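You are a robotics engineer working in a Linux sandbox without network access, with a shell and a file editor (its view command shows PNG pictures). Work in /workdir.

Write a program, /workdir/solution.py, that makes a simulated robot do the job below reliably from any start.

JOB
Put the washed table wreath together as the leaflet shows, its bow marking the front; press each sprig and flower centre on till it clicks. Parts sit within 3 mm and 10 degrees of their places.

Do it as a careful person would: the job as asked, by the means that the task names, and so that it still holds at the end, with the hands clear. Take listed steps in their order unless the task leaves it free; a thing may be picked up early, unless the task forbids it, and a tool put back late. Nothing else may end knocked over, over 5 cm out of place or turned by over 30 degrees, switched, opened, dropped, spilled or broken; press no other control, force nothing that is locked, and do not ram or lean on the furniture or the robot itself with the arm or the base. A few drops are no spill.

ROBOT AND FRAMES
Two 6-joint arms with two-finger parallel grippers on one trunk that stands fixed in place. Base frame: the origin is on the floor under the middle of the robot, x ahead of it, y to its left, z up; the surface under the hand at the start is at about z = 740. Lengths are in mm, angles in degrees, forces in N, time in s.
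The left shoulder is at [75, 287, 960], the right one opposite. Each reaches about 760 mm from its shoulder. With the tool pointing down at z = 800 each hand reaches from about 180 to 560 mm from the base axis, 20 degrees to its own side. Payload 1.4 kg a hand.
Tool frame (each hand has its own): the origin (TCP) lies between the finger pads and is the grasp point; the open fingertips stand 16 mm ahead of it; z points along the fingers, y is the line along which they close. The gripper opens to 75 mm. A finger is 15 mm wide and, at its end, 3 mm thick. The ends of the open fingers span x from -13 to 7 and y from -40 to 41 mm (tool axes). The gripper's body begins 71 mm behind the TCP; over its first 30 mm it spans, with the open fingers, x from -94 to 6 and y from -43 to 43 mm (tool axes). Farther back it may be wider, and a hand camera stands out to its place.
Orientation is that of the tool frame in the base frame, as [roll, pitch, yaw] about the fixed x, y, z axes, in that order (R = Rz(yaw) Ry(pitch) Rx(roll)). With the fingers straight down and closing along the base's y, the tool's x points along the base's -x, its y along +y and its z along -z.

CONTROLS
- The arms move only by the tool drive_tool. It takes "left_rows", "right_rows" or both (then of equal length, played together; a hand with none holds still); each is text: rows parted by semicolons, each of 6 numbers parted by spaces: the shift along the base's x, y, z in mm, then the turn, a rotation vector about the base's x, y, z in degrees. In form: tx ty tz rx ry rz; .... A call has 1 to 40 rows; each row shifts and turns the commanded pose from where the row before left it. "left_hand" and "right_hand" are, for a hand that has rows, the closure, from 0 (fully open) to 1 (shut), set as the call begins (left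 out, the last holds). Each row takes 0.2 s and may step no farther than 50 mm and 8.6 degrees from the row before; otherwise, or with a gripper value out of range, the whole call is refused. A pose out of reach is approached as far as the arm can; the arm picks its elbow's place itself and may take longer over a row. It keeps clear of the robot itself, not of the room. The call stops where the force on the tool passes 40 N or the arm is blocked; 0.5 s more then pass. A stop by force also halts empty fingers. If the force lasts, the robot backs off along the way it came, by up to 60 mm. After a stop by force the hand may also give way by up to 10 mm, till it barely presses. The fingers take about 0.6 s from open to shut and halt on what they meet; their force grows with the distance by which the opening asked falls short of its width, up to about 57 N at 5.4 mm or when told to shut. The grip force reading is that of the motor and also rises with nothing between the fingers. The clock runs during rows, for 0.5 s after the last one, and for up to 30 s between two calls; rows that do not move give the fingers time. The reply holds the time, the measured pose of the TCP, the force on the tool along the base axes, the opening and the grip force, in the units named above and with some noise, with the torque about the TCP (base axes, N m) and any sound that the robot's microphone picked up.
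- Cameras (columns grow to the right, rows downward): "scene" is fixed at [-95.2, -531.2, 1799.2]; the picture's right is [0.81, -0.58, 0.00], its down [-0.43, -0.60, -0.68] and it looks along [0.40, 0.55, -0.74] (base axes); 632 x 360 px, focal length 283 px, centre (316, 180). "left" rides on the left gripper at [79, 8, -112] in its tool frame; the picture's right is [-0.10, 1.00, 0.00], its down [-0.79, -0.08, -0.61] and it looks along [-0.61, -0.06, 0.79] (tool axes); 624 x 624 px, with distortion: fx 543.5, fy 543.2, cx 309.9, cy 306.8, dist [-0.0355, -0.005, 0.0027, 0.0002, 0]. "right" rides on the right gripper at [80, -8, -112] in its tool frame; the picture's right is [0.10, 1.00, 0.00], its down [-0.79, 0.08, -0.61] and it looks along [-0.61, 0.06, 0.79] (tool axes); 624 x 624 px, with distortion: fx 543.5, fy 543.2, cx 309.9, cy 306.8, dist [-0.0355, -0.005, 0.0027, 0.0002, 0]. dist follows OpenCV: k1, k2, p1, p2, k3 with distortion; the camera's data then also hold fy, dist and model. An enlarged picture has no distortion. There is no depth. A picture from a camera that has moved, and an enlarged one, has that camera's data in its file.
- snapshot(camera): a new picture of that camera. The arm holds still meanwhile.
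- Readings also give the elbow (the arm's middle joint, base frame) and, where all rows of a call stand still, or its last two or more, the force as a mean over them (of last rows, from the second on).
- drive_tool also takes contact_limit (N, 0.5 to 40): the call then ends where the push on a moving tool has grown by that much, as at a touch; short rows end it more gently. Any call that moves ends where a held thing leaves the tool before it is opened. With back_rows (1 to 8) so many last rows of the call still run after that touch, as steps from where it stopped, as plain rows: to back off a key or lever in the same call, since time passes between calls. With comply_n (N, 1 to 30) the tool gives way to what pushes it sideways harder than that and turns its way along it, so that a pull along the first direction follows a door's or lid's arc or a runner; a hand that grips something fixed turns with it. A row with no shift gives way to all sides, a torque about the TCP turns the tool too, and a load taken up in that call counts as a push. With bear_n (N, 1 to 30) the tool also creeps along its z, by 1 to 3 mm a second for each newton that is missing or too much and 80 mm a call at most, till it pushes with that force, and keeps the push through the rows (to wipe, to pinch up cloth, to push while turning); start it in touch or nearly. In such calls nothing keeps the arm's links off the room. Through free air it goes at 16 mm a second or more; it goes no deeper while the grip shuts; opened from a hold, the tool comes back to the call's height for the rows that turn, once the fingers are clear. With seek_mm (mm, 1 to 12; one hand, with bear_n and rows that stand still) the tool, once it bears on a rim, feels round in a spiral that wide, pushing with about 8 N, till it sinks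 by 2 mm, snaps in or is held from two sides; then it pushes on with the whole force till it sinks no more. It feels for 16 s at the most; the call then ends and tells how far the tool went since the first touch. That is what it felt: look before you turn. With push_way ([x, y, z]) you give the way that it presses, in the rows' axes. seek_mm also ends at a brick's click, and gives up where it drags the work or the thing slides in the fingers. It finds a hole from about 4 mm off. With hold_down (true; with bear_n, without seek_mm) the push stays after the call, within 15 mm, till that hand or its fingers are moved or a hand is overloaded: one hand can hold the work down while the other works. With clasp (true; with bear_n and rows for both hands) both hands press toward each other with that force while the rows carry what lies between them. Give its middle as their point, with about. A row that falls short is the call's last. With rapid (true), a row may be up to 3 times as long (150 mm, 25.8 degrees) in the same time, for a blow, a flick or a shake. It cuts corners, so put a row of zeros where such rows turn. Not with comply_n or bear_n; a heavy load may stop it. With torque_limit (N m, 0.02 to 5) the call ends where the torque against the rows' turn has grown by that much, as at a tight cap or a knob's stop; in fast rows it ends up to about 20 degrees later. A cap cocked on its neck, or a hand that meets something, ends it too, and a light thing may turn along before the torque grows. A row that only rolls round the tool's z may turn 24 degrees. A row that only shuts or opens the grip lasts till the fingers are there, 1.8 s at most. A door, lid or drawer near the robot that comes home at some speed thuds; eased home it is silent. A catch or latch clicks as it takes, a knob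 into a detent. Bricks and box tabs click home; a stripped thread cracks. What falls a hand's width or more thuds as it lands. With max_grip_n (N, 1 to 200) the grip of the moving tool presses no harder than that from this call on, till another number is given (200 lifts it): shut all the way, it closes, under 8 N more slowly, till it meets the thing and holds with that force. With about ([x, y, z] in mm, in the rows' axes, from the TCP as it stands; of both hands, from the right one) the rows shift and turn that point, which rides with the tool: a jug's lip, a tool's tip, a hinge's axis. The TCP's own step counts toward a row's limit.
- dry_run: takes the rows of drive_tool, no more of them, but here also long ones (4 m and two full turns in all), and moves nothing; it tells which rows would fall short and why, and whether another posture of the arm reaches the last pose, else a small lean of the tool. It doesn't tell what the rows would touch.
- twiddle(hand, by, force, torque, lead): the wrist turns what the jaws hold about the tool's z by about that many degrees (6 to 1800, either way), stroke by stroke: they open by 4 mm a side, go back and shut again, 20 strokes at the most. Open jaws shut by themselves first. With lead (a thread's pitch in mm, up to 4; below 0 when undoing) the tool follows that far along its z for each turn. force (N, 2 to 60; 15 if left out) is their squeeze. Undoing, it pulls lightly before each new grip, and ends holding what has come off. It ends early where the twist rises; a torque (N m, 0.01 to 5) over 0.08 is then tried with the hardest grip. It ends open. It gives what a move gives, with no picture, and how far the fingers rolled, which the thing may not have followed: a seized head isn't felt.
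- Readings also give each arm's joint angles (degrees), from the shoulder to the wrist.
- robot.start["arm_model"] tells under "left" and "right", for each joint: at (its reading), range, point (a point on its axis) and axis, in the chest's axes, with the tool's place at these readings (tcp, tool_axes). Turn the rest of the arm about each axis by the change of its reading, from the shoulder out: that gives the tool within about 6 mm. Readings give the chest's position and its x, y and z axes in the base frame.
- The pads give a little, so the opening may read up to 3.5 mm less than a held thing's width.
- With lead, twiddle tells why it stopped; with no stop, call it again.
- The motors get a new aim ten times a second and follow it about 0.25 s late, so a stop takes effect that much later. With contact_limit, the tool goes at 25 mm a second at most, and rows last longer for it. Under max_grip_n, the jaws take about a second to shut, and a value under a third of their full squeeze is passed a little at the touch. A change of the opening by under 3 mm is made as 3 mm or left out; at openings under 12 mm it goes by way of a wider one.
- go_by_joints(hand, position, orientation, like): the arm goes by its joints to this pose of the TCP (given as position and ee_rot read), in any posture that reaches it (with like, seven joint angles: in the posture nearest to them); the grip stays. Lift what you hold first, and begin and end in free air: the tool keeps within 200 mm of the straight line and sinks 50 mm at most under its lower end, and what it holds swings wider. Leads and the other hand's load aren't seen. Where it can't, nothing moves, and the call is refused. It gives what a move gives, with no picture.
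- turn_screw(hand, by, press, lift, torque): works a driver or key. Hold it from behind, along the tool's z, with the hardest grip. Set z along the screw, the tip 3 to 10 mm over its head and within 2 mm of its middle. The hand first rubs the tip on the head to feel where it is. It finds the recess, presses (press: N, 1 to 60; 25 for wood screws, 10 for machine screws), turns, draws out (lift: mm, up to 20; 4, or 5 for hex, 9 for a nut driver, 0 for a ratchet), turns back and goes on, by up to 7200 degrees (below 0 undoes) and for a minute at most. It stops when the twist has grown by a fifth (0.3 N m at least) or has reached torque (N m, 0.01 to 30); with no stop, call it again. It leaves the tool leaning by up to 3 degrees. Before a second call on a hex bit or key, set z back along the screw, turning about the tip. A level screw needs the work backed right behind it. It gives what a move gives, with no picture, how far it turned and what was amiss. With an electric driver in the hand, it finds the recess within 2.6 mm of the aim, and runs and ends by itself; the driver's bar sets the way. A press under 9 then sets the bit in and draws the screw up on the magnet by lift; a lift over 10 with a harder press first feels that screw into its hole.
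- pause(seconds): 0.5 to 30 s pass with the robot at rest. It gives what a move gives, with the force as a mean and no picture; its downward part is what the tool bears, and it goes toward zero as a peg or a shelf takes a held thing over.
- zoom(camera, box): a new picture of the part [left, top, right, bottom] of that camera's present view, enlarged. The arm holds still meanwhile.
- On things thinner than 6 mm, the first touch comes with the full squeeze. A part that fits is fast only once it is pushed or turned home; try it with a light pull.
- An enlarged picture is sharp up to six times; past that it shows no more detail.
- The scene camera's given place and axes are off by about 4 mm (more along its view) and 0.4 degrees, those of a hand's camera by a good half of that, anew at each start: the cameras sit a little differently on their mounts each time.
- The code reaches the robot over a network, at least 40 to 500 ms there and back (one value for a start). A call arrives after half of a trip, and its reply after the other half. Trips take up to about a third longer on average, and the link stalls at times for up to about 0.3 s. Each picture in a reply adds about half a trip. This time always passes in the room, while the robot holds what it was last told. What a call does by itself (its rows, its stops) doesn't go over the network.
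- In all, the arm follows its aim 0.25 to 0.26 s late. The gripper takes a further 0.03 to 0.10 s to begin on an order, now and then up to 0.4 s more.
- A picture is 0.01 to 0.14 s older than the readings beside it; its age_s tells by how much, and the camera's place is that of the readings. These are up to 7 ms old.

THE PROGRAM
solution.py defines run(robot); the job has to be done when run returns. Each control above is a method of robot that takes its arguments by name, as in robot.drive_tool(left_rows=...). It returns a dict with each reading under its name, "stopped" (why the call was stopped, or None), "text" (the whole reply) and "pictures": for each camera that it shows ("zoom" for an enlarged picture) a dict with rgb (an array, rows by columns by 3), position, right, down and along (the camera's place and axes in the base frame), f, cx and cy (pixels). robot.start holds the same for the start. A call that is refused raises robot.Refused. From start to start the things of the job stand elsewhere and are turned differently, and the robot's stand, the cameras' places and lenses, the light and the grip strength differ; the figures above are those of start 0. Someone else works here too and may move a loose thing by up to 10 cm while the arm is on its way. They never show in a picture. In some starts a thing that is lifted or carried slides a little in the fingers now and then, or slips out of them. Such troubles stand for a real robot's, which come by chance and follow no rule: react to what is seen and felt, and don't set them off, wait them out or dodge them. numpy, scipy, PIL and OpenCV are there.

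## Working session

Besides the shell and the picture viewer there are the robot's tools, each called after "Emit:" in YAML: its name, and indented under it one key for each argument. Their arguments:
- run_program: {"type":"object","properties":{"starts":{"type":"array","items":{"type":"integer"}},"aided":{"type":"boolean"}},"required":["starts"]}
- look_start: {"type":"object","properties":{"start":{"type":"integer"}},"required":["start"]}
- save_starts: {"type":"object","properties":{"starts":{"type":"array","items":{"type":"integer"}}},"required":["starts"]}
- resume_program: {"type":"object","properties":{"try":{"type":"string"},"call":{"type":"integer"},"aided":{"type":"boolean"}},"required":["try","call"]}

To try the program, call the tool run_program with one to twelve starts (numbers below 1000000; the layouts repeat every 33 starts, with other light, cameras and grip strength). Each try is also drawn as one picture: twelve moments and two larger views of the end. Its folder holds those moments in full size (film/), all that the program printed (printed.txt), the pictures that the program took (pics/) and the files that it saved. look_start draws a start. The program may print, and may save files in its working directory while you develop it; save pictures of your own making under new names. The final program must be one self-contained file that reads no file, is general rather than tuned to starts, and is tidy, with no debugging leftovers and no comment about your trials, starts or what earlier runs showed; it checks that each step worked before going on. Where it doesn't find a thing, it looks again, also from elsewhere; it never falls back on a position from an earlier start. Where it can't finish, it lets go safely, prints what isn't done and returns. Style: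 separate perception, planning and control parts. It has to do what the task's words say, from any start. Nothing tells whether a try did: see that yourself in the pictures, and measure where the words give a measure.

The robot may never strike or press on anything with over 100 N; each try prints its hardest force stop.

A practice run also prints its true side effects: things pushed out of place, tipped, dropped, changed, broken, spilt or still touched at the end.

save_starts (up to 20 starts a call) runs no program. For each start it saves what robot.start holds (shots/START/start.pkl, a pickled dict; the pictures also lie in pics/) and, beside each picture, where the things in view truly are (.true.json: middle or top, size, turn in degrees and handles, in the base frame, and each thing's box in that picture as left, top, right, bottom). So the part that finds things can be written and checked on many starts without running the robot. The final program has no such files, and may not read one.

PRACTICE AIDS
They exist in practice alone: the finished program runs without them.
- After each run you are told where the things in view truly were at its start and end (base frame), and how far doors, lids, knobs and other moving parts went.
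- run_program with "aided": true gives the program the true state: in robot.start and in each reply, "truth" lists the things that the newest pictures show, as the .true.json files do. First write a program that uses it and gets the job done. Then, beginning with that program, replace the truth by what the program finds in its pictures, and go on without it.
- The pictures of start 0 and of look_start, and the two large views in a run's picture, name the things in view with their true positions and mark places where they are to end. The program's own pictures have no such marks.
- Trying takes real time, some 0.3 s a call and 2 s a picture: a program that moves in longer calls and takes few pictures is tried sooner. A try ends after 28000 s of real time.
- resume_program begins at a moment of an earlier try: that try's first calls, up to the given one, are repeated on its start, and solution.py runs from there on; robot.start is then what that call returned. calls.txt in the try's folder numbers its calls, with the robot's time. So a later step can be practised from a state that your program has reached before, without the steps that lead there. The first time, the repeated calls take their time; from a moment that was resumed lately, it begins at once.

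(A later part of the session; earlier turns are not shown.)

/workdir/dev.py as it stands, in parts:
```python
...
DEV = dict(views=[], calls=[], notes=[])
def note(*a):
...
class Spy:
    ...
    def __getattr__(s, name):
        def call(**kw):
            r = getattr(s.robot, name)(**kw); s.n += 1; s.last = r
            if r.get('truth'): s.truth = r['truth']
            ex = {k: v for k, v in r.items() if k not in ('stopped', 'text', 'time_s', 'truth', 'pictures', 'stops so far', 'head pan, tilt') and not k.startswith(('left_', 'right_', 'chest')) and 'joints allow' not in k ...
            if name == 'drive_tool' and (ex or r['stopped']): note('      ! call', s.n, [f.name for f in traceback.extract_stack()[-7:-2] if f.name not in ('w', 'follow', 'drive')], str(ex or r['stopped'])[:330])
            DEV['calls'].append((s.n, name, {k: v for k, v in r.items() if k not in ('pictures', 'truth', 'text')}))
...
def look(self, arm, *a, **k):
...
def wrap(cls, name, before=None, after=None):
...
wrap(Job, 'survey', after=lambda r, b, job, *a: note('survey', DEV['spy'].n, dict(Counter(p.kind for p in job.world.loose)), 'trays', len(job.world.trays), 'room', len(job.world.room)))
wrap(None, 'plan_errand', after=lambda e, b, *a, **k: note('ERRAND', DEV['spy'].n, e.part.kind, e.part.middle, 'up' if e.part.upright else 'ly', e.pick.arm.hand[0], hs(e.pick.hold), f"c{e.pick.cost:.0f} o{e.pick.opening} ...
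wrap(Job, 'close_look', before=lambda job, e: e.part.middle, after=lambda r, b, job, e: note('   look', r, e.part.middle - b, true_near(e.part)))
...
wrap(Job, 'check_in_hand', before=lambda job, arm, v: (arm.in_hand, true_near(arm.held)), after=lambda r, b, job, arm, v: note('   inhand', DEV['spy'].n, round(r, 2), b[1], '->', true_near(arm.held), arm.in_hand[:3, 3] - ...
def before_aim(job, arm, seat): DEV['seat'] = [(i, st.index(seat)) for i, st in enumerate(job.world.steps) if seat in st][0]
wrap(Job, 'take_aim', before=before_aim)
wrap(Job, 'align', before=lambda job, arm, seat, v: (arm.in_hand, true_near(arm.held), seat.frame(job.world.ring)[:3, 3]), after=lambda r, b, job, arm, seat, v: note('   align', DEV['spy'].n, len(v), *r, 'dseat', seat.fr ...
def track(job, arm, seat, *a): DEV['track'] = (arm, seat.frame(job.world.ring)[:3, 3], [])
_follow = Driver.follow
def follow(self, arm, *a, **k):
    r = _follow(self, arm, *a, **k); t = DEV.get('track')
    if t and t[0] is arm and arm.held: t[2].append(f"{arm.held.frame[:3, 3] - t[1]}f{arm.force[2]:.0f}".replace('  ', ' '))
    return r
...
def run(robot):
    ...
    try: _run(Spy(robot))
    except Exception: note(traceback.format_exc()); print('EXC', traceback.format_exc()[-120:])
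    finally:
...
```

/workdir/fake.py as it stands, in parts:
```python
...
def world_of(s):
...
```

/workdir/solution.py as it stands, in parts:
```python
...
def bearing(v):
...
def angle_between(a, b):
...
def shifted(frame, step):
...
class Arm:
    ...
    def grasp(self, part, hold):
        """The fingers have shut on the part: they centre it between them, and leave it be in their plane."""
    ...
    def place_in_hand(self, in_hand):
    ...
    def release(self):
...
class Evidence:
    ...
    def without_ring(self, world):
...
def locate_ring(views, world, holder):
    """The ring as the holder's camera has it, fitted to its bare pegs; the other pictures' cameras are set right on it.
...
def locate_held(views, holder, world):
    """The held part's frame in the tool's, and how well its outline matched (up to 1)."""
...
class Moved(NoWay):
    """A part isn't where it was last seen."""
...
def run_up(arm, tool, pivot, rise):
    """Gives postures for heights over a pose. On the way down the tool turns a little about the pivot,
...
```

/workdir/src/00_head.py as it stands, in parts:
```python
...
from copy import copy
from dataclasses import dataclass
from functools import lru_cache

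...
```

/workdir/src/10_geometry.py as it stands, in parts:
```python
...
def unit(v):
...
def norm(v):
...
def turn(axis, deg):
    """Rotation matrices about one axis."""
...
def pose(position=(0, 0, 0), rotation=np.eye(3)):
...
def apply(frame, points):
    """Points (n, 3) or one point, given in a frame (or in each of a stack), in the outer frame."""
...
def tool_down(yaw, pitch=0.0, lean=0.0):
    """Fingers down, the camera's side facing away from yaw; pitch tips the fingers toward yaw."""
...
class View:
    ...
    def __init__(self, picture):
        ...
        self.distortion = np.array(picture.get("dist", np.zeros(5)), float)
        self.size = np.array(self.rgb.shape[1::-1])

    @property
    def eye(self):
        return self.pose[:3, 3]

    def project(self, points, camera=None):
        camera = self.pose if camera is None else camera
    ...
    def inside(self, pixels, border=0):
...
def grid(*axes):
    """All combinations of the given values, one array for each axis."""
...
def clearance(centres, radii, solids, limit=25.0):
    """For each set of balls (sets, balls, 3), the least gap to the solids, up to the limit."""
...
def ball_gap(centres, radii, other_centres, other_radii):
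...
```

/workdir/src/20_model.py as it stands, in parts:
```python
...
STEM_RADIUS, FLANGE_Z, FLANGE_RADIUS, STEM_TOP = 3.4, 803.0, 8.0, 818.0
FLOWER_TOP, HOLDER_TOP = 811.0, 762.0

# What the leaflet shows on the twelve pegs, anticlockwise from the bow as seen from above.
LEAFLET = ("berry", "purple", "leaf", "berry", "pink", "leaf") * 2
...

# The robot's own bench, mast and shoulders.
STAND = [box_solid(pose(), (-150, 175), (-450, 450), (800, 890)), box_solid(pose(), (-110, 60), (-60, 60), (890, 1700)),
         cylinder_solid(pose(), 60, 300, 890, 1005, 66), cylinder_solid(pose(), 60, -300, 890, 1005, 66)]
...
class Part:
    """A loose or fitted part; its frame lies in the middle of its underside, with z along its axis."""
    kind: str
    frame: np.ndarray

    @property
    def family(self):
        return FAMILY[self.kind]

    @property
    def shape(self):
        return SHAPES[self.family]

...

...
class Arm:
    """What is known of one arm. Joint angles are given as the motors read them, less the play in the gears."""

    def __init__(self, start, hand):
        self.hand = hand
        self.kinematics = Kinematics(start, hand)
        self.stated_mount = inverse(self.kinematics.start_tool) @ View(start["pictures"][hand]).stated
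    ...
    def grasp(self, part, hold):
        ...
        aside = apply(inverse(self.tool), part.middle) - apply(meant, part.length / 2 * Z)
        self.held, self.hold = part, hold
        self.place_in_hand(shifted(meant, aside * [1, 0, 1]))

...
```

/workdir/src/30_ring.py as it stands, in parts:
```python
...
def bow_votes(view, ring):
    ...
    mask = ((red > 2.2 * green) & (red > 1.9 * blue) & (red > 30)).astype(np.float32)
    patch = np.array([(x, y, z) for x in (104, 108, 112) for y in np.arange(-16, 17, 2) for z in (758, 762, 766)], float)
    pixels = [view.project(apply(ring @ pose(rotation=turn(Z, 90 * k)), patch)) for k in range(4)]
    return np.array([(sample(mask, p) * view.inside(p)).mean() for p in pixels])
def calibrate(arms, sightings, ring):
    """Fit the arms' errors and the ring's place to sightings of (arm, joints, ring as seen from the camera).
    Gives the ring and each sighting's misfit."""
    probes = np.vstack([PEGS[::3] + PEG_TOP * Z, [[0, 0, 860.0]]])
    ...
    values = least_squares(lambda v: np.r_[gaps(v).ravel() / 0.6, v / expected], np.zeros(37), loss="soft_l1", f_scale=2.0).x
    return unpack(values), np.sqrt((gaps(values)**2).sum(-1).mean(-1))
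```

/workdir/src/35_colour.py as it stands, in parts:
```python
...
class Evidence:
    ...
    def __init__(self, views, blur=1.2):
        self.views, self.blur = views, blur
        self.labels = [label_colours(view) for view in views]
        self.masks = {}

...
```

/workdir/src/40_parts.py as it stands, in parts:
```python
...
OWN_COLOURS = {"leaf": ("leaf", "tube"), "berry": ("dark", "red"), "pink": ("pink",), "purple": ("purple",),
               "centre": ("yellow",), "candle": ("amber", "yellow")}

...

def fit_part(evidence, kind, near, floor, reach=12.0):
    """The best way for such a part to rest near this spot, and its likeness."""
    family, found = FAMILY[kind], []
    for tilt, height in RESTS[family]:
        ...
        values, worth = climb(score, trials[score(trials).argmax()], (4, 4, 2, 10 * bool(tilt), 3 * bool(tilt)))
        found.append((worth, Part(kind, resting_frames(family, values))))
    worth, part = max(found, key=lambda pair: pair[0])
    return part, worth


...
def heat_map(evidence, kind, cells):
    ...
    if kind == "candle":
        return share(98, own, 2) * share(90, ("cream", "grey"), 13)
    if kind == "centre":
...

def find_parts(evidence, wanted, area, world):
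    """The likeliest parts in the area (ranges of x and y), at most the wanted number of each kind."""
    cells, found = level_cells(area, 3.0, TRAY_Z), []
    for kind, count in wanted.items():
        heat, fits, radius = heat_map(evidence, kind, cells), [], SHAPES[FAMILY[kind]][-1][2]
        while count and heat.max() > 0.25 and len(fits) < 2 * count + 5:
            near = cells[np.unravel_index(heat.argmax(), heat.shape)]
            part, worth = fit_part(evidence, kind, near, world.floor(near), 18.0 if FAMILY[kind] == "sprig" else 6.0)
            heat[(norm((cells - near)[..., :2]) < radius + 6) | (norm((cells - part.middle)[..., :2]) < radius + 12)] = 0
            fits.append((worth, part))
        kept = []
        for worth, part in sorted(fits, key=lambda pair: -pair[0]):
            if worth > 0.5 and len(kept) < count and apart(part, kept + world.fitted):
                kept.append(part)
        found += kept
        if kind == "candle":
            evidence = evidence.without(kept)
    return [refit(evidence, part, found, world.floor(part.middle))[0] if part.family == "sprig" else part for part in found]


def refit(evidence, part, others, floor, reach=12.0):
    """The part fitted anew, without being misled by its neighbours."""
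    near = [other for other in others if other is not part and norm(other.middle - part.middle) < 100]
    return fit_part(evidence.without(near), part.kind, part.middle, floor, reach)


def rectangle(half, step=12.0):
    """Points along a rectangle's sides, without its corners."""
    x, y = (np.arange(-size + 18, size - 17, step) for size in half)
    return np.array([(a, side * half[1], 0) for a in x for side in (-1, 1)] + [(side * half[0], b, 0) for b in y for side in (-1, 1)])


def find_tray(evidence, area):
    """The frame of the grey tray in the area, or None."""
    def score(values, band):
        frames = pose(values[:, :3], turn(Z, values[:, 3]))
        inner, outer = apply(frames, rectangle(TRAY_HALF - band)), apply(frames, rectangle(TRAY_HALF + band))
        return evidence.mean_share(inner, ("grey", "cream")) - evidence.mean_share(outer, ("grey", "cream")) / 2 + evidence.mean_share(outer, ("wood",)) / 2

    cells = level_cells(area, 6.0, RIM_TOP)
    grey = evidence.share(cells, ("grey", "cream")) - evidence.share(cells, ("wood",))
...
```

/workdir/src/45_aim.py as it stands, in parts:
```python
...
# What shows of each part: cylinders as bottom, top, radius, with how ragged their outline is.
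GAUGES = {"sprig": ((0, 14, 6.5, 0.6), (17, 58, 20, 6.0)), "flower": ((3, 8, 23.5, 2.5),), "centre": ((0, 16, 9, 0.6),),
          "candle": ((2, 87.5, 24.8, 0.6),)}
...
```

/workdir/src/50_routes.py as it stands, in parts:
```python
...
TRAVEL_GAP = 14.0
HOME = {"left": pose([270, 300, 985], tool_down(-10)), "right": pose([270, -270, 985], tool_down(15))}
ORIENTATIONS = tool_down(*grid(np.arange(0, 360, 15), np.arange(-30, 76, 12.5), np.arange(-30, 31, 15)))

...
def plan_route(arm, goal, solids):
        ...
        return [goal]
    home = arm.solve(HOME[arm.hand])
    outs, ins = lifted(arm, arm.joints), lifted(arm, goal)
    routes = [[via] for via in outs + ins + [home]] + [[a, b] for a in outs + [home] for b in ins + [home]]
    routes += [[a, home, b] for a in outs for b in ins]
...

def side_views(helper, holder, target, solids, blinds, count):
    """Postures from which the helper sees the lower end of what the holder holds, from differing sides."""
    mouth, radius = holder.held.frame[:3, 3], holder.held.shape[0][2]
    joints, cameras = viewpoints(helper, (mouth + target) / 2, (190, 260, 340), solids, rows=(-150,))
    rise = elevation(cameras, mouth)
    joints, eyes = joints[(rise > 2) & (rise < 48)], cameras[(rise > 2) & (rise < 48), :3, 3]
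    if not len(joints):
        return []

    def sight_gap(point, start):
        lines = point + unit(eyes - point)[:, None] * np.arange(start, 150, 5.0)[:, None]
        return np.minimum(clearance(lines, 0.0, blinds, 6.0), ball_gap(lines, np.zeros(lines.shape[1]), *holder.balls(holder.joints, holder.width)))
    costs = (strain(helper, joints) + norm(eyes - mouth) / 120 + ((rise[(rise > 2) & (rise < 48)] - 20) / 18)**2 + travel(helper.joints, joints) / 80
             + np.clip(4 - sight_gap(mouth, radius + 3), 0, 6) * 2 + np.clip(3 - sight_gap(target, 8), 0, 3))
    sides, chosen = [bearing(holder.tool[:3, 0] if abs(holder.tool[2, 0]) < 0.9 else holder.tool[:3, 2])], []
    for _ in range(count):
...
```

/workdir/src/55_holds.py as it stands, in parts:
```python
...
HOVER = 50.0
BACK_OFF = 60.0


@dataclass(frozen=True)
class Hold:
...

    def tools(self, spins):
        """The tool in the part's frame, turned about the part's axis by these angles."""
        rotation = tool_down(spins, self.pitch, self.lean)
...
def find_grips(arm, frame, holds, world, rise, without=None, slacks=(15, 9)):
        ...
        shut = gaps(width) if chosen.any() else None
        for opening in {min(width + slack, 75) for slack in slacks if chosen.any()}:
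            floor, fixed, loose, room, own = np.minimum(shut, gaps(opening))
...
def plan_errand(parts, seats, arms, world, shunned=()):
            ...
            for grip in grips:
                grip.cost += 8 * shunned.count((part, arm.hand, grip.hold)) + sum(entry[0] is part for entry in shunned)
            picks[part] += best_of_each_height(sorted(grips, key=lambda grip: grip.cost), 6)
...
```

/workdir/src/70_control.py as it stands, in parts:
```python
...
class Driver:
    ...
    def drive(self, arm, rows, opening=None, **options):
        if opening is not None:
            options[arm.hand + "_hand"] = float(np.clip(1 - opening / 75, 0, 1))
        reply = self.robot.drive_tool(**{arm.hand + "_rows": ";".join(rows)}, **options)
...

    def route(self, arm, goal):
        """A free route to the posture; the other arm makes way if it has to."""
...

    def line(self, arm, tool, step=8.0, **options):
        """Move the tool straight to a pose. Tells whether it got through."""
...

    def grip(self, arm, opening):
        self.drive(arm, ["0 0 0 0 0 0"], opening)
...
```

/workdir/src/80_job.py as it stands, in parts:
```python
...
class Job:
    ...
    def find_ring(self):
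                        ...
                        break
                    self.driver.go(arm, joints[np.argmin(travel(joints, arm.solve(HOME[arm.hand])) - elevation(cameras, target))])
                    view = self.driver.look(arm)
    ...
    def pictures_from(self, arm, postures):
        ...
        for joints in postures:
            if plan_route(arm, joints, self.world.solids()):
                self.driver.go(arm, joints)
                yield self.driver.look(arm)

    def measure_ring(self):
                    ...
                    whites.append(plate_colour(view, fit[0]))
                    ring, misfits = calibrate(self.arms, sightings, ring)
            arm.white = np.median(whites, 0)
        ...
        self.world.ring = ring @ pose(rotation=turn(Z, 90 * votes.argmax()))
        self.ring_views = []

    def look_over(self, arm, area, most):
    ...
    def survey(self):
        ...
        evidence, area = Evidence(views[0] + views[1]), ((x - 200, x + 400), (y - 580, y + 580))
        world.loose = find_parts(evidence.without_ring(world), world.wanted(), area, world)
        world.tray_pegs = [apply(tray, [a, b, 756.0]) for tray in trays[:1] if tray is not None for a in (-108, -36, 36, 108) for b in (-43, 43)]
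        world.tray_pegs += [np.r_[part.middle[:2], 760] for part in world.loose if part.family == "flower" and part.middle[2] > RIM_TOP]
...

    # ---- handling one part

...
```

View /tmp/m1.png

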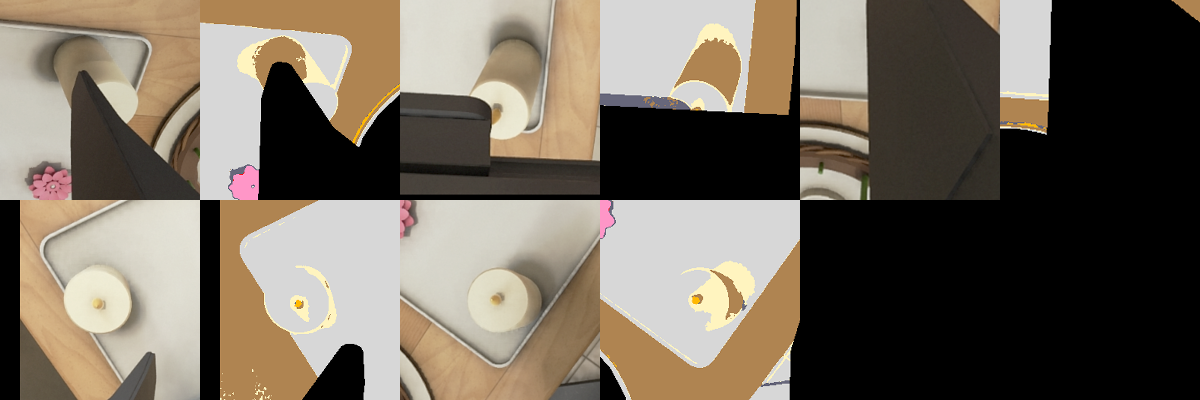

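```bash
cd /workdir && python3 - <<'E'
import re
def sub(path, old, new, count=1):
    s=open(path).read(); assert s.count(old)>=1, (path, old[:60]); open(path,'w').write(s.replace(old,new) if count==0 else s.replace(old,new,count))

# --- model
sub('src/00_head.py','from dataclasses import dataclass','from dataclasses import dataclass, field')
sub('src/20_model.py','''    kind: str
    frame: np.ndarray

    @property
    def family''','''    kind: str
    frame: np.ndarray
    views: list = field(default_factory=list)

    @property
    def family''')
sub('src/20_model.py','''less the play in the gears."""

''','''less the play in the gears."""

    STIFFNESS = np.array([80.0, 80, 80, 10, 10, 10])

''')
sub('src/20_model.py','''        self.held, self.hold = part, hold
''','''        self.held, self.hold, part.views = part, hold, []
''')
sub('src/20_model.py','''    @property
    def tool(self):
''','''    def yielding(self, joints, point):
        """The joints are springs (N m per radian): by how many degrees each has to be commanded
        past the posture for each newton with which the point is to push straight down."""
        jacobian = self.kinematics.jacobian(joints)
        rise = np.degrees(jacobian[2]) + np.cross(jacobian[3:].T, point - self.tool_at(joints)[:3, 3])[:, 2]
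        return -np.degrees(rise / 1000 / self.STIFFNESS)

    @property
    def tool(self):
''')

# --- colour
sub('src/35_colour.py','''        self.labels = [label_colours(view) for view in views]
''','''        self.labels = [view.labels for view in views]
''')
sub('src/10_geometry.py','''        self.size = np.array(self.rgb.shape[1::-1])
''','''        self.size = np.array(self.rgb.shape[1::-1])
        self.arm, self.joints, self.hidden = None, None, None

    @cached_property
    def labels(self):
        return label_colours(self)
''')
sub('src/00_head.py','from functools import lru_cache','from functools import cached_property, lru_cache')

# --- parts
sub('src/40_parts.py','"candle": ("amber", "yellow")}','"candle": ("amber", "yellow", "wood")}')
sub('src/40_parts.py','''def fit_part(evidence, kind, near, floor, reach=12.0):
    """The best way for such a part to rest near this spot, and its likeness."""
''','''def fit_rests(evidence, kind, near, floor, reach):
    """For each way in which such a part can rest: its best frame near this spot, and its likeness."""
''')
sub('src/40_parts.py','''        found.append((worth, Part(kind, resting_frames(family, values))))
    worth, part = max(found, key=lambda pair: pair[0])
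    return part, worth
''','''        found.append((resting_frames(family, values), worth))
    return found


def refit(views, part, world, others, reach):
    """The part's frame as the pictures have it, and its likeness; its neighbours are left out of them.
    How it rests is judged by its earlier pictures too."""
    near = [other for other in others + world.fitted if other is not part and norm(other.middle - part.middle) < 100]
    fits = fit_rests(Evidence(views).without(near), part.kind, part.middle, world.floor(part.middle), reach)
    earlier = Evidence(part.views).without(near)
    return max(fits, key=lambda fit: fit[1] + 0.7 * likeness(earlier, part.kind, fit[0][None])[0])
''')
s=open('src/40_parts.py').read()
a=s.index('def find_parts('); b=s.index('def rectangle(')
s=s[:a]+'''def find_parts(evidence, wanted, area, world):
    """The likeliest parts in the area (ranges of x and y), at most the wanted number of each kind."""
    cells, found = level_cells(area, 3.0, TRAY_Z), []
    in_reach = np.hypot(cells[..., 0] - SHOULDER[0], np.abs(cells[..., 1]) - SHOULDER[1]) < REACH
    for kind, count in wanted.items():
        heat, fits, radius = heat_map(evidence, kind, cells) * in_reach, [], SHAPES[FAMILY[kind]][-1][2]
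        while count and heat.max() > 0.25 and len(fits) < 2 * count + 5:
            near = cells[np.unravel_index(heat.argmax(), heat.shape)]
            frame, worth = max(fit_rests(evidence, kind, near, world.floor(near), 18.0 if FAMILY[kind] == "sprig" else 6.0), key=lambda fit: fit[1])
            part = Part(kind, frame)
            heat[(norm((cells - near)[..., :2]) < radius + 6) | (norm((cells - part.middle)[..., :2]) < radius + 12)] = 0
            sightings = evidence.count(apply(frame[None], LOOKS[kind][0][0]), COLOURS[1:])[1].mean()
            fits += [(worth * min(1, (sightings + 1) / 3), part)] if worth > 0.5 else []
        kept = []
        for _, part in sorted(fits, key=lambda pair: -pair[0]):
            if len(kept) < count and apart(part, kept + world.fitted + world.loose):
                kept.append(part)
        found += kept
        if kind == "candle":
            evidence = evidence.without(kept)
    for part in found:
        views = [view for view in evidence.views if view.inside(view.project(part.middle))]
        part.frame, part.views = refit(views, part, world, found + world.loose, 12.0 if part.family == "sprig" else 2.0)[0], views
    return found


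def find_wreath(evidence, world):
    """The ring after it has been moved, by its pale plate, its bow, its pegs and what is on it; None if it isn't seen."""
    pale, filled = ("grey", "cream"), [seat for step in world.steps for seat in step if seat.filled]
    rounds = ((hoops((PLATE_TOP, 48), (PLATE_TOP, 60), (PLATE_TOP, 114), count=24), 1.0),
              (hoops((RING_TOP, 80), (RING_TOP, 96), (TABLE_Z, 130), count=24), -1.0))
    pegs = np.array([(x, y, level) for x, y, low, high, _ in world.bare_pegs() for level in np.arange(low + 2, high, 4)] or [RING_TOP * Z])

    def frames(values):
        return pose(values[:, :3], turn(Z, values[:, 3]))

    def plate(values):
        return sum(weight * evidence.mean_share(apply(frames(values), points), pale) for points, weight in rounds)

    def score(values):
        rings = frames(values)
        parts = sum(likeness(evidence, seat.kind, seat.frame(rings)) for seat in filled) / max(len(filled), 4)
        return (plate(values) + parts + evidence.mean_share(apply(rings, BOW), ("red",)) / 2
                + evidence.mean_share(apply(rings, pegs), ("leaf", "tube", "dark")) / 2)
    steps = np.arange(-120, 121, 5.0)
    trials = np.stack(grid(world.ring[0, 3] + steps, world.ring[1, 3] + steps, [0], [0]), 1)
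    trials = trials[plate(trials).argmax()] + np.stack(grid((-4, 0, 4), (-4, 0, 4), [0], np.arange(0, 360, 2.5)), 1)
    values, worth = climb(score, trials[score(trials).argmax()], (3, 3, 0, 2))
    return frames(values[None])[0] if worth > 0.8 else None


'''+s[b:]
s=s.replace('''return share(98, own, 2) * share(90, ("cream", "grey"), 13)''','''return share(98, own, 2) * share(90, ("cream", "grey"), 13)**2''')
open('src/40_parts.py','w').write(s)
sub('src/20_model.py','''FLOWER_TOP, HOLDER_TOP = 811.0, 762.0
''','''FLOWER_TOP, HOLDER_TOP = 811.0, 762.0
BOW = np.stack(grid((104, 108, 112), np.arange(-16, 17, 2), (758, 762, 766)), 1)
''')
sub('src/20_model.py','''# The robot's own bench, mast and shoulders.
''','''# The robot's own bench, mast and shoulders, and how far out it can take things from the table.
SHOULDER, REACH = (75.0, 287.0), 715.0
''')
sub('src/30_ring.py','''    patch = np.array([(x, y, z) for x in (104, 108, 112) for y in np.arange(-16, 17, 2) for z in (758, 762, 766)], float)
    pixels = [view.project(apply(ring @ pose(rotation=turn(Z, 90 * k)), patch)) for k in range(4)]''','''    pixels = [view.project(apply(ring @ pose(rotation=turn(Z, 90 * k)), BOW)) for k in range(4)]''')
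sub('src/30_ring.py','''    Gives the ring and each sighting's misfit."""''','''    Gives the ring."""''')
sub('src/30_ring.py','''    return unpack(values), np.sqrt((gaps(values)**2).sum(-1).mean(-1))''','''    return unpack(values)''')
sub('src/45_aim.py','"sprig": ((0, 14, 6.5, 0.6),','"sprig": ((1.5, 14, 6.5, 0.6),')

# --- routes
sub('src/50_routes.py','''def side_views(helper, holder, target, solids, blinds, count):
    """Postures from which the helper sees the lower end of what the holder holds, from differing sides."""
    mouth, radius = holder.held.frame[:3, 3], holder.held.shape[0][2]
    joints, cameras = viewpoints(helper, (mouth + target) / 2, (190, 260, 340), solids, rows=(-150,))
    rise = elevation(cameras, mouth)
    joints, eyes = joints[(rise > 2) & (rise < 48)], cameras[(rise > 2) & (rise < 48), :3, 3]
    if not len(joints):
        return []

    def sight_gap(point, start):
        lines = point + unit(eyes - point)[:, None] * np.arange(start, 150, 5.0)[:, None]
        return np.minimum(clearance(lines, 0.0, blinds, 6.0), ball_gap(lines, np.zeros(lines.shape[1]), *holder.balls(holder.joints, holder.width)))
    costs = (strain(helper, joints) + norm(eyes - mouth) / 120 + ((rise[(rise > 2) & (rise < 48)] - 20) / 18)**2 + travel(helper.joints, joints) / 80
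             + np.clip(4 - sight_gap(mouth, radius + 3), 0, 6) * 2 + np.clip(3 - sight_gap(target, 8), 0, 3))
''','''def side_views(helper, holder, target, solids, world, count):
    """Postures from which the helper sees the lower end of what the holder holds, from differing sides."""
    mouth, radius, is_sprig = holder.held.frame[:3, 3], holder.held.shape[0][2], holder.held.family == "sprig"
    joints, cameras = viewpoints(helper, (mouth + target) / 2, (190, 260, 340), solids, rows=(-150,))
    low = np.abs(elevation(cameras, mouth) - 25) < 23
    joints, eyes, rise = joints[low], cameras[low, :3, 3], elevation(cameras[low], mouth)
    if not len(joints):
        return []
    blinds = [solid for part in world.fitted for solid in part.solids()]
    greens = [solid for part in world.fitted + world.loose if is_sprig and part.kind == "leaf" for solid in part.solids(8.0)]

    def sight_gap(point, start):
        lines = point + unit(eyes - point)[:, None] * np.arange(start, 150, 5.0)[:, None]
        return np.minimum(clearance(lines, 0.0, blinds, 6.0), ball_gap(lines, np.zeros(lines.shape[1]), *holder.balls(holder.joints, holder.width)))
    behind = mouth + unit(mouth - eyes)[:, None] * np.arange(0, 500, 12.0)[:, None]
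    costs = (strain(helper, joints) + norm(eyes - mouth) / 120 + ((rise - 17) / (10 if is_sprig else 18))**2 + travel(helper.joints, joints) / 80
             + np.clip(4 - sight_gap(mouth, radius + 3), 0, 6) * 2 + np.clip(3 - sight_gap(target, 8), 0, 3)
             + np.clip(4 - clearance(behind, 0.0, greens, 6.0), 0, 8) / 3)
''')

# --- control
s=open('src/70_control.py').read()
a=s.index('    def route(self'); b=s.index('    def line(self')
s=s[:a]+'''    def try_to_go(self, arm, goal):
        """Move through free air to a posture; tells whether the arm got there."""
        clear = gaps_at(arm, goal[None], self.other(arm).solids())[0] > TRAVEL_GAP - 1
        route = plan_route(arm, goal, self.obstacles(arm)) if clear else None
        if not route or not self.follow(arm, np.vstack([self.glide(arm, route, 0.75 if arm.held else 1.0), goal])):
            return False
        arrived = np.abs(arm.joints - goal).max() < 2.5
        self.servos[arm].learn(0.25 if arrived else 1.0)
        return arrived

    def go(self, arm, goal):
        """Move to a posture; the other arm makes way if it has to and is empty."""
        other = self.other(arm)
        for _ in range(3):
            if self.try_to_go(arm, goal):
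                return
            if not other.held and travel(other.joints, other.home) > 4:
                self.try_to_go(other, other.home)
        raise NoWay(f"the {arm.hand} arm didn't get where it was sent")

    def go_home(self, arm):
        if travel(arm.joints, arm.home) > 4:
            self.go(arm, arm.home)

'''+s[b:]
s=s.replace('''    def grip(self, arm, opening):''','''    def bear_down(self, arm, posture, force):
        """From a posture, push the held part straight down with this force."""
        loaded = posture + force * arm.yielding(posture, apply(arm.tool_at(posture), arm.in_hand[:3, 3]))
        limits = arm.kinematics.limits + np.array([3, -3])
        return self.follow(arm, joint_line(self.servos[arm].goal, np.clip(loaded, *limits.T), 1.5))

    def grip(self, arm, opening):''')
open('src/70_control.py','w').write(s)
sub('src/20_model.py','''    @property
    def tool(self):
''','''    @property
    def home(self):
        return self.solve(HOME[self.hand])

    @property
    def tool(self):
''')
sub('src/50_routes.py','''HOME = {"left": pose([270, 300, 985], tool_down(-10)), "right": pose([270, -270, 985], tool_down(15))}
''','')
sub('src/20_model.py','''SHOULDER, REACH = (75.0, 287.0), 715.0
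''','''SHOULDER, REACH = (75.0, 287.0), 715.0
HOME = {"left": pose([270, 300, 985], tool_down(-10)), "right": pose([270, -270, 985], tool_down(15))}
''')
sub('src/50_routes.py','''    home = arm.solve(HOME[arm.hand])
    outs, ins = lifted(arm, arm.joints), lifted(arm, goal)
''','''    home, outs, ins = arm.home, lifted(arm, arm.joints), lifted(arm, goal)
''')
E
cat > /tmp/t.py <<'E'
import sys;sys.path.insert(0,'/workdir')
from fake import *
for s in (33,36,38,40,43):
    W,arms=world_of(s); print(s,W.ring[:2,3]); print(arms[0].kinematics.limits.T) if s==33 else 0
    for st in (W.steps[1],W.steps[4]):
      for seat in st[:3]:
        g=min([g for a in arms for g in seat_grips(a,seat,W)],key=lambda g:g.cost,default=None)
        if not g: print('none'); continue
        f=seat.frame(W.ring); q=g.arm.solve(f@g.hold.tools(g.spin)); y=g.arm.yielding(q,f[:3,3])
        print('  ',seat.kind,g.arm.hand[0],g.hold.pitch,q,25*y,round(float(g.arm.margin(q+25*y)),1),g.arm.tool_at(q+25*y)[:3,3]-g.arm.tool_at(q)[:3,3])
E
python3 /tmp/t.py
```

```text
33 [415.9  19.7]
[[-148.  -88.    2.  -88.    2. -118.]
 [ 173.  118.  175.   88.  178.  118.]]
   berry r 15 [51.4 45.2 77.  44.3 87.7 -2.2] [-0.   7.9  4.6  2.2  0.7 -0.2] 41.5 [-34.9 -49.1 -75. ]
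   berry l 15 [49.8 44.  78.9 40.4 89.9  1.1] [-0.   8.1  4.8  4.2  0.1 -0. ] 43.5 [-44.9  54.3 -73.9]
   berry l 30 [38.4 47.  77.1 24.2 92.   4.3] [ 0.   9.4  5.9 13.4 -0.4 -0.1] 50.5 [ -96.8   76.  -104.4]
   centre l 0 [46.7 39.6 85.8 53.2 89.7 -2. ] [ 0.   6.5  3.5 -5.4 -0.1 -0. ] 40.2 [-11.4  12.1 -55.8]
   centre r 10 [32.9 39.8 84.7 47.3 87.5 -5.9] [ 0.   7.1  4.1 -1.1  0.4 -0.2] 41.8 [-32.3 -23.4 -63.1]
   centre l 20 [33.3 52.7 61.9 43.6 89.6 -0.3] [-0.   9.1  5.4  7.4  0.1 -0. ] 37.0 [-73.4  49.1 -94. ]
36 [478.9 169. ]
   berry l 0 [19.8 37.8 91.6 55.7 90.2 -2.9] [-0.   5.8  2.9 -9.3 -0.4 -0. ] 41.6 [  3.5  -2.2 -51.5]
   berry r 45 [44.1 41.4 93.9 -4.  89.5  0.7] [-0.   9.8  6.7 22.5  0.2 -0.1] 66.8 [-121.5 -119.9 -130.9]
   berry l 30 [14.2 47.5 77.2 29.9 88.4 -7.9] [ 0.   8.9  5.4  9.7 -0.2  0.2] 48.4 [ -99.6   25.3 -102. ]
   centre l 10 [25.4 33.1 96.5 45.4 91.4  2.7] [-0.   6.3  3.7 -3.  -0.3  0.1] 45.6 [-25.3  11.4 -53.2]
   centre l 20 [24.  51.2 65.6 47.9 92.3  1.1] [-0.   8.5  4.8  3.5 -0.8  0.2] 36.6 [-62.1  25.7 -89.5]
   centre l 20 [10.3 51.8 64.5 48.5 92.9  2.2] [ 0.   8.6  4.8  3.4 -1.   0.2] 36.1 [-66.2   9.5 -90.2]
38 [497.5  82.1]
   berry l 30 [21.2 50.3 71.  27.4 92.7  7. ] [-0.   9.6  5.9 13.1 -0.4 -0.1] 47.5 [-113.9   44.2 -109.1]
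   berry r 45 [47.8 58.1 64.  15.  90.   1.7] [-0.  10.8  6.7 19.6  0.1 -0.1] 48.7 [-106.7 -119.4 -156.1]
   berry r 15 [44.3 55.5 58.4 53.5 88.1 -1.1] [ 0.   8.5  4.6  1.6  0.7 -0.2] 32.9 [-40.4 -42.7 -86.9]
   centre l 20 [17.5 50.6 65.9 42.2 90.4  3.9] [ 0.   9.   5.3  7.1  0.2 -0.1] 38.6 [-82.3  27.5 -91.3]
   centre l 0 [23.6 43.8 78.4 56.7 89.1 -5. ] [-0.   6.8  3.6 -5.6 -0.2 -0.1] 37.0 [-14.9   6.8 -60.8]
   centre l 10 [37.4 48.2 69.1 51.3 87.6 -5.9] [-0.   8.   4.5  0.9  0.4 -0.1] 35.8 [-39.8  33.3 -74.2]
40 [388.7  -9.3]
   berry l 15 [33.  48.4 71.7 47.5 91.6  6.2] [-0.   8.1  4.5  1.6 -0.   0. ] 38.9 [-47.9  31.5 -78.4]
   berry l 45 [ 40.3  10.6 145.1 -18.5  89.6  -0.9] [ 0.   6.1  5.2 19.6  0.   0. ] 24.7 [-103.    88.1  -76.4]
   berry l 15 [54.3 39.9 86.4 41.  89.  -2.1] [-0.   7.4  4.4  1.7  0.2 -0. ] 45.2 [-31.8  46.6 -67.5]
   centre l 10 [31.9 42.3 80.6 49.8 90.8  5.2] [ 0.   7.2  4.1 -1.6  0.2  0. ] 39.8 [-31.6  20.9 -65.7]
   centre l 0 [46.6 38.2 88.6 55.8 89.4  4.9] [ 0.   6.1  3.2 -7.8  0.8 -0. ] 40.0 [ -0.2   4.5 -53.8]
   centre r 0 [36.4 35.  93.5 52.7 90.8  3.1] [-0.   5.9  3.2 -7.  -0.   0.1] 42.3 [ -5.1  -4.7 -50.5]
43 [507.3 120.4]
   berry l 15 [31.6 40.8 85.1 40.1 91.4  6. ] [-0.   7.6  4.5  2.6  0.  -0. ] 45.4 [-52.2  32.4 -68.8]
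   berry l 30 [27.1 54.5 63.6 32.5 90.8  1.6] [-0.   9.7  5.9 12.  -0.2 -0. ] 43.5 [-104.2   52.9 -114.2]
   berry l 30 [14.7 48.8 74.2 27.7 92.2  3.7] [-0.   9.3  5.8 11.9 -0.5  0. ] 48.4 [-112.3   27.7 -106. ]
   centre r 20 [40.9 54.8 57.2 46.  93.2 -0.4] [ 0.   9.3  5.4  7.5 -1.3  0.3] 34.5 [-68.7 -55.6 -96.9]
   centre l 30 [22.3 57.1 56.7 36.9 88.4 -2.6] [ 0.   9.9  6.  12.2  0.4 -0. ] 39.0 [-107.    45.  -118.8]
   centre l 20 [12.  47.5 71.9 41.4 90.6  1.6] [ 0.   8.6  5.1  5.9 -0.1  0. ] 40.7 [-78.2  16.3 -86.7]
```

```bash
cd /workdir && python3 - <<'E'
s=open('src/80_job.py').read()
def sub(old,new):
    global s
    assert s.count(old)==1,(s.count(old),old[:70]); s=s.replace(old,new)
sub("travel(joints, arm.solve(HOME[arm.hand]))","travel(joints, arm.home)")
sub('''            if plan_route(arm, joints, self.world.solids()):
                self.driver.go(arm, joints)
                yield self.driver.look(arm)''','''            if self.driver.try_to_go(arm, joints):
                yield self.driver.look(arm)''')
sub("ring, misfits = calibrate","ring = calibrate")
sub("        self.ring_views = []\n","")
sub('''        world.loose = find_parts(evidence.without_ring(world), world.wanted(), area, world)
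''','''        world.loose = []
        world.loose = find_parts(evidence.without_ring(world), world.wanted(), area, world)
''')
a=s.index('    # ---- handling one part')
s=s[:a]+'''    def find_ring_again(self):
        """The ring is no longer where it was: look for it round that place."""
        x, y = self.world.ring[:2, 3]
        arm = min(self.arms, key=lambda each: (bool(each.held), norm(each.kinematics.base[:2] - [x, y])))
        ring = find_wreath(Evidence(self.look_over(arm, ((x - 130, x + 130), (y - 130, y + 130)), 4)), self.world)
        if ring is None:
            raise NoWay("the ring wasn't found again")
        self.world.ring = ring

    # ---- handling one part

    def close_look(self, errand):
        """Look at the part from above and from just over it; tells whether it still lies as was planned for."""
        arm, part, driver = errand.pick.arm, errand.part, self.driver
        over = arm.solve(shifted(part.frame @ errand.pick.hold.tools(errand.pick.spin), RISE * Z))
        joints, cameras = viewpoints(arm, part.middle, (200, 260), self.world.solids(), rows=(-120,))
        views = []
        if len(joints):
            driver.go(arm, joints[np.argmin(travel(joints, over) / 2 - elevation(cameras, part.middle))])
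            views.append(driver.look(arm))
        driver.go(arm, over)
        views.append(driver.look(arm))
        frame, worth = refit(views, part, self.world, self.world.loose, 6.0)
        if worth < 0.5:
            raise Moved(part)
        before, part.frame = copy(part), frame
        part.views = views + (part.views if norm(part.middle - before.middle) < 22 else [])
        return norm(part.middle - before.middle) < 8 and angle_between(part.axis, before.axis) < 20

    def pick_up(self, errand):
        arm, part, driver = errand.pick.arm, errand.part, self.driver
        grips = find_grips(arm, part.frame, [errand.pick.hold], self.world, RISE, part)
        if not grips:
            return False
        grip = grips[0]
        tool = part.frame @ grip.hold.tools(grip.spin)
        if np.abs(arm.solve(shifted(tool, RISE * Z)) - arm.joints).max() > 12:
            driver.go(arm, arm.solve(shifted(tool, RISE * Z)))
        driver.line(arm, shifted(tool, (RISE - 8) * Z), opening=grip.opening)
        if driver.line(arm, shifted(tool, 8 * Z), 6.0, contact_limit=15) and driver.land(arm, run_up(arm, tool, tool[:3, 3], 8.0)(8, 0, 6)):
            driver.grip(arm, 0)
            if grip.hold.matches(arm.width):
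                self.world.loose.remove(part)
                arm.grasp(part, grip.hold)
                driver.shift(arm, RISE * Z)
                return True
        part.views = []
        self.withdraw(arm, grip.opening, RISE * Z)
        return False

    def withdraw(self, arm, opening, step):
        """Open the fingers a little, move them away, and open them fully."""
        self.driver.grip(arm, opening)
        self.driver.shift(arm, step)
        self.driver.grip(arm, WIDE_OPEN)

    def hand_over(self, meeting):
        giver, taker, hold, driver = meeting.giver, meeting.taker, meeting.hold, self.driver
        back, part = pose(-BACK_OFF * Z), giver.held
        driver.go(giver, meeting.joints)
        driver.go(taker, taker.solve(part.frame @ hold.tools(meeting.spin) @ back))
        self.check_in_hand(giver, [driver.look(arm) for arm in self.arms])
        tool = part.frame @ hold.tools(meeting.spin)
        driver.line(taker, tool @ back, opening=hold.width + 18)
        if driver.line(taker, tool, 6.0, contact_limit=15):
            driver.grip(taker, 0)
            if hold.matches(taker.width) and giver.held:
                taker.grasp(giver.release(), hold)
        leaver = taker if giver.held else giver
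        self.withdraw(leaver, hold.width + 16 if giver.held else giver.hold.width + 16, -BACK_OFF * leaver.tool[:3, 2])
        if giver.held:
            raise NoWay("a part couldn't be passed to the other hand")

    def check_in_hand(self, arm, views):
        in_hand, worth = locate_held(views, arm, self.world)
        if worth > 0.3:
            arm.place_in_hand(in_hand)
        return worth

    def set_down(self, arm, frame, grip):
        driver, tool = self.driver, frame @ grip.hold.tools(grip.spin)
        driver.go(arm, arm.solve(shifted(tool, RISE * Z)))
        driver.line(arm, shifted(tool, -1.5 * Z), 5.0, contact_limit=12)
        self.world.loose.append(Part(arm.release().kind, frame))
        self.withdraw(arm, grip.opening, RISE * Z)

    def free_hands(self):
        for arm in self.arms:
            if arm.held:
                self.set_down(arm, *plan_setting_down(arm, self.world, self.arms))

    def put_grip(self, arm, seat):
        grips = seat_grips(arm, seat, self.world, [ActualHold(arm)])
        if not grips:
            raise NoWay(f"the {arm.held.kind} part can't be fitted as it is held")
        return grips[0]

    def take_aim(self, arm, seat, grip):
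        """Hold the part over its seat and measure both; tells whether the ring was seen where it should be."""
        driver, helper, world = self.driver, self.driver.other(arm), self.world
        tool = seat.frame(world.ring) @ grip.hold.tools(grip.spin)
        driver.go(arm, arm.solve(shifted(tool, (seat.depth + HOVER) * Z)))
        views, target = [driver.look(arm)], apply(seat.frame(world.ring), seat.depth * Z)
        for joints in side_views(helper, arm, target, driver.obstacles(helper) + arm.solids(arm.solve(tool)), world, 2):
            if driver.try_to_go(helper, joints):
                views.append(driver.look(helper, (target + arm.held.frame[:3, 3]) / 2, 200))
        ring, share = locate_ring(views, world, arm)
        if share < 0.4:
            return False
        level = pose(rotation=turn(Z, bearing(ring[:3, 0])))
        world.ring = shifted(level, (apply(ring, seat.spot + seat.depth * Z) - apply(level, seat.spot)) * [1, 1, 0])
        self.check_in_hand(arm, views)
        return True

    def engage(self, arm, seat, tool):
        """Lower the part onto its seat, trying spots round the aim till it slides on."""
        driver, search, inset = self.driver, Search(1.3, 1.5), 5.0
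        entered = shifted(tool, (seat.depth - inset) * Z)
        mouth = apply(entered, arm.in_hand[:3, 3])
        driver.line(arm, shifted(entered, 14 * Z))
        for _ in range(8):
            offset = search.best()
            ramp = run_up(arm, shifted(entered, offset), mouth + offset, 14.0)
            for _ in range(3):
                driver.land(arm, ramp(14, inset + 2, 6))
                landed = arm.held.frame[:3, 3] - mouth
                if norm((landed - offset)[:2]) < 0.9:
                    break
            driver.follow(arm, ramp(inset + 2, 0, 5)[1:])
            if arm.held.frame[2, 3] - mouth[2] < inset / 2:
                return True
            search.missed(landed)
        return False

    def press(self, arm, seat):
        """Push the part down its seat, harder and harder till it clicks if it is one that does; tells whether it is home."""
        driver, bottom = self.driver, seat.frame(self.world.ring)[2, 3]
        driver.line(arm, shifted(arm.tool, (bottom - arm.held.frame[2, 3]) * Z), 2.5)
        posture, home = driver.servos[arm].goal, False
        for force in (9, 19, 23, 28, 33) if seat.clicks else (4, 8):
            through = driver.bear_down(arm, posture, force)
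            above = arm.held.frame[2, 3] - bottom
            home = "snap" in driver.heard if seat.clicks else abs(above) < 3
            if home or above < -6 or not through:
                break
        driver.bear_down(arm, posture, 0)
        return home

    def fit_on(self, arm, seat):
        for _ in range(4):
            grip = self.put_grip(arm, seat)
            if not self.take_aim(arm, seat, grip):
                self.find_ring_again()
                continue
            self.driver.heard = ""
            if self.engage(arm, seat, seat.frame(self.world.ring) @ ActualHold(arm).tools(grip.spin)) and self.press(arm, seat):
                arm.release()
                seat.filled = True
                return self.withdraw(arm, grip.opening, (seat.depth + HOVER) * Z)
            self.driver.shift(arm, (seat.spot[2] + seat.depth + HOVER - arm.held.frame[2, 3]) * Z)
        raise NoWay(f"a {seat.kind} part didn't go on")

    def run_errand(self, errand):
        """Tells whether the part was brought where it was to go."""
        if not self.close_look(errand) or not self.pick_up(errand):
            return False
        for meeting in errand.meetings:
            self.hand_over(meeting)
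        arm = errand.put.arm
        if errand.seat:
            self.fit_on(arm, errand.seat)
        else:
            grips = find_grips(arm, errand.spot, [ActualHold(arm)], self.world, RISE, slacks=(12,))
            self.set_down(arm, *((errand.spot, grips[0]) if grips else plan_setting_down(arm, self.world, self.arms)))
        return True

    def advance(self, seats):
        """Do the next thing toward filling the seats; after a setback, take stock."""
        parts = [part for part in self.world.loose if any(seat.kind == part.kind for seat in seats)]
        if not parts:
            return self.survey()
        errand = plan_errand(parts, seats, self.arms, self.world, self.shunned)
        try:
            if self.run_errand(errand):
                return
        except (Moved, Dropped) as trouble:
            return self.search_near(trouble.part.middle)
        except NoWay:
            self.free_hands()
        self.shunned.append((errand.part, errand.pick.arm.hand, errand.pick.hold))

    def work(self):
        for arm in self.arms:
            self.driver.go_home(arm)
        self.measure_ring()
        self.survey()
        for step in self.world.steps:
            for _ in range(2 * len(step) + 8):
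                seats = [seat for seat in step if not seat.filled]
                if seats:
                    self.advance(seats)
            if not all(seat.filled for seat in step):
                raise NoWay("a step of the leaflet couldn't be finished")
        for arm in self.arms:
            self.driver.go_home(arm)


def run(robot):
    Job(robot).work()
'''
open('src/80_job.py','w').write(s)
def fsub(path, old, new):
    t=open(path).read(); assert t.count(old)==1,(path,old[:60],t.count(old)); open(path,'w').write(t.replace(old,new))
fsub('src/55_holds.py','''    def tools(self, spins):
        """The tool in the part's frame''','''    def matches(self, opening):
        """Whether fingers that have shut to this opening have the part between them."""
        return abs(opening + 1.7 - self.width) < 4.5

    def tools(self, spins):
        """The tool in the part's frame''')
fsub('src/55_holds.py','BACK_OFF = 60.0\n','BACK_OFF = 60.0\nWIDE_OPEN = 75.0\n')
fsub('src/55_holds.py','min(width + slack, 75)','min(width + slack, WIDE_OPEN)')
fsub('src/55_holds.py','grip.cost += 8 * shunned.count','grip.cost += 4 * shunned.count')
fsub('src/70_control.py','1 - opening / 75','1 - opening / WIDE_OPEN')
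d=open('dev.py').read()
a=d.index("def before_aim"); b=d.index("def track(")
d=d[:a]+'''def before_aim(job, arm, seat, g): DEV['seat'] = [(i, st.index(seat)) for i, st in enumerate(job.world.steps) if seat in st][0]; return seat.frame(job.world.ring)[:3, 3]
wrap(None, 'locate_ring', after=lambda r, b, v, *a: DEV.update(share=(len(v), round(r[1], 2))))
wrap(Job, 'take_aim', before=before_aim, after=lambda r, b, job, arm, seat, g: note('   aim', DEV['spy'].n, r, DEV['seat'], DEV['share'], 'dseat', seat.frame(job.world.ring)[:2, 3] - b[:2]))
wrap(Job, 'find_ring_again', before=lambda job: job.world.ring, after=lambda r, b, job: note('REFIND', DEV['spy'].n, (job.world.ring - b)[:2, 3], round(bearing(job.world.ring[:3, 0]) - bearing(b[:3, 0]), 1)))
wrap(Job, 'free_hands')
def guard(job, seats):
    DEV['rounds'] = DEV.get('rounds', 0) + 1
    if DEV['rounds'] - sum(s.filled for st in job.world.steps for s in st) > 14 or sum('XX' in n for n in DEV['notes']) > 5 or DEV['time'] > 2000: raise SystemError('dev guard')
wrap(Job, 'advance', before=guard)
_withdraw = Job.withdraw
def withdraw(self, arm, *a):
    _withdraw(self, arm, *a)
    if traceback.extract_stack()[-2].name == 'fit_on': self.driver.look(arm)
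Job.withdraw = withdraw
'''+d[b:]
d=d.replace("s.last = r\n","s.last = r; DEV['time'] = r.get('time_s', DEV.get('time', 0))\n")
d=d.replace("""f"{arm.held.frame[:3, 3] - t[1]}f{arm.force[2]:.0f}".replace('  ', ' ')""","""f"{arm.held.frame[:3, 3] - t[1]}f{arm.force[2]:.0f}".replace('  ', ' ') + ('*' if 'snap' in str(self.robot.last.get('heard')) else '')""")
d=d.replace("if name == 'drive_tool' and (ex or r['stopped']):","if name == 'drive_tool' and (ex or r['stopped']) and ex != {'heard': 'snap'}:")
d=d.replace("note('ERRAND', DEV['spy'].n,","note('ERRAND', DEV['spy'].n, f\"t{DEV['time']:.0f}\",")
d=d.replace("except Exception: note(traceback.format_exc());","except Exception: note(traceback.format_exc()[-600:]);")
open('dev.py','w').write(d)
E
sed -i 's/def _off(D).*//' fake.py; sh mk.sh && python3 /tmp/plan1.py 33 | head -8; python3 -m pyflakes solution.py 2>/dev/null | head
```

```text
start 33 203
   0.1s candle [ 359.3 -245.4  797.5] up r h64p15 0 o65 [] r h64p15 3 
   3.4s berry [433.  260.8 759.3] ly l h22p-90 1 o47 ['h49p15'] r h49p15 3 
   1.3s berry [421.9 312.6 759.7] ly l h22p-105 2 o47 ['h49p30'] r h49p30 3 
   0.7s berry [653.7 284.1 755.7] ly l h22p-75 8 o41 ['h49p15'] r h49p15 3 
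   0.5s berry [337.6 360.3 759.8] ly l h22p-75 12 o41 ['h49p15'] r h49p15 3 
   1.7s leaf [555.5 291.3 774.9] up l h49p15 0 o47 [] l h49p15 3 
   0.7s leaf [411.5 378.1 774.8] up l h49p15 0 o47 [] l h49p15 3 
```

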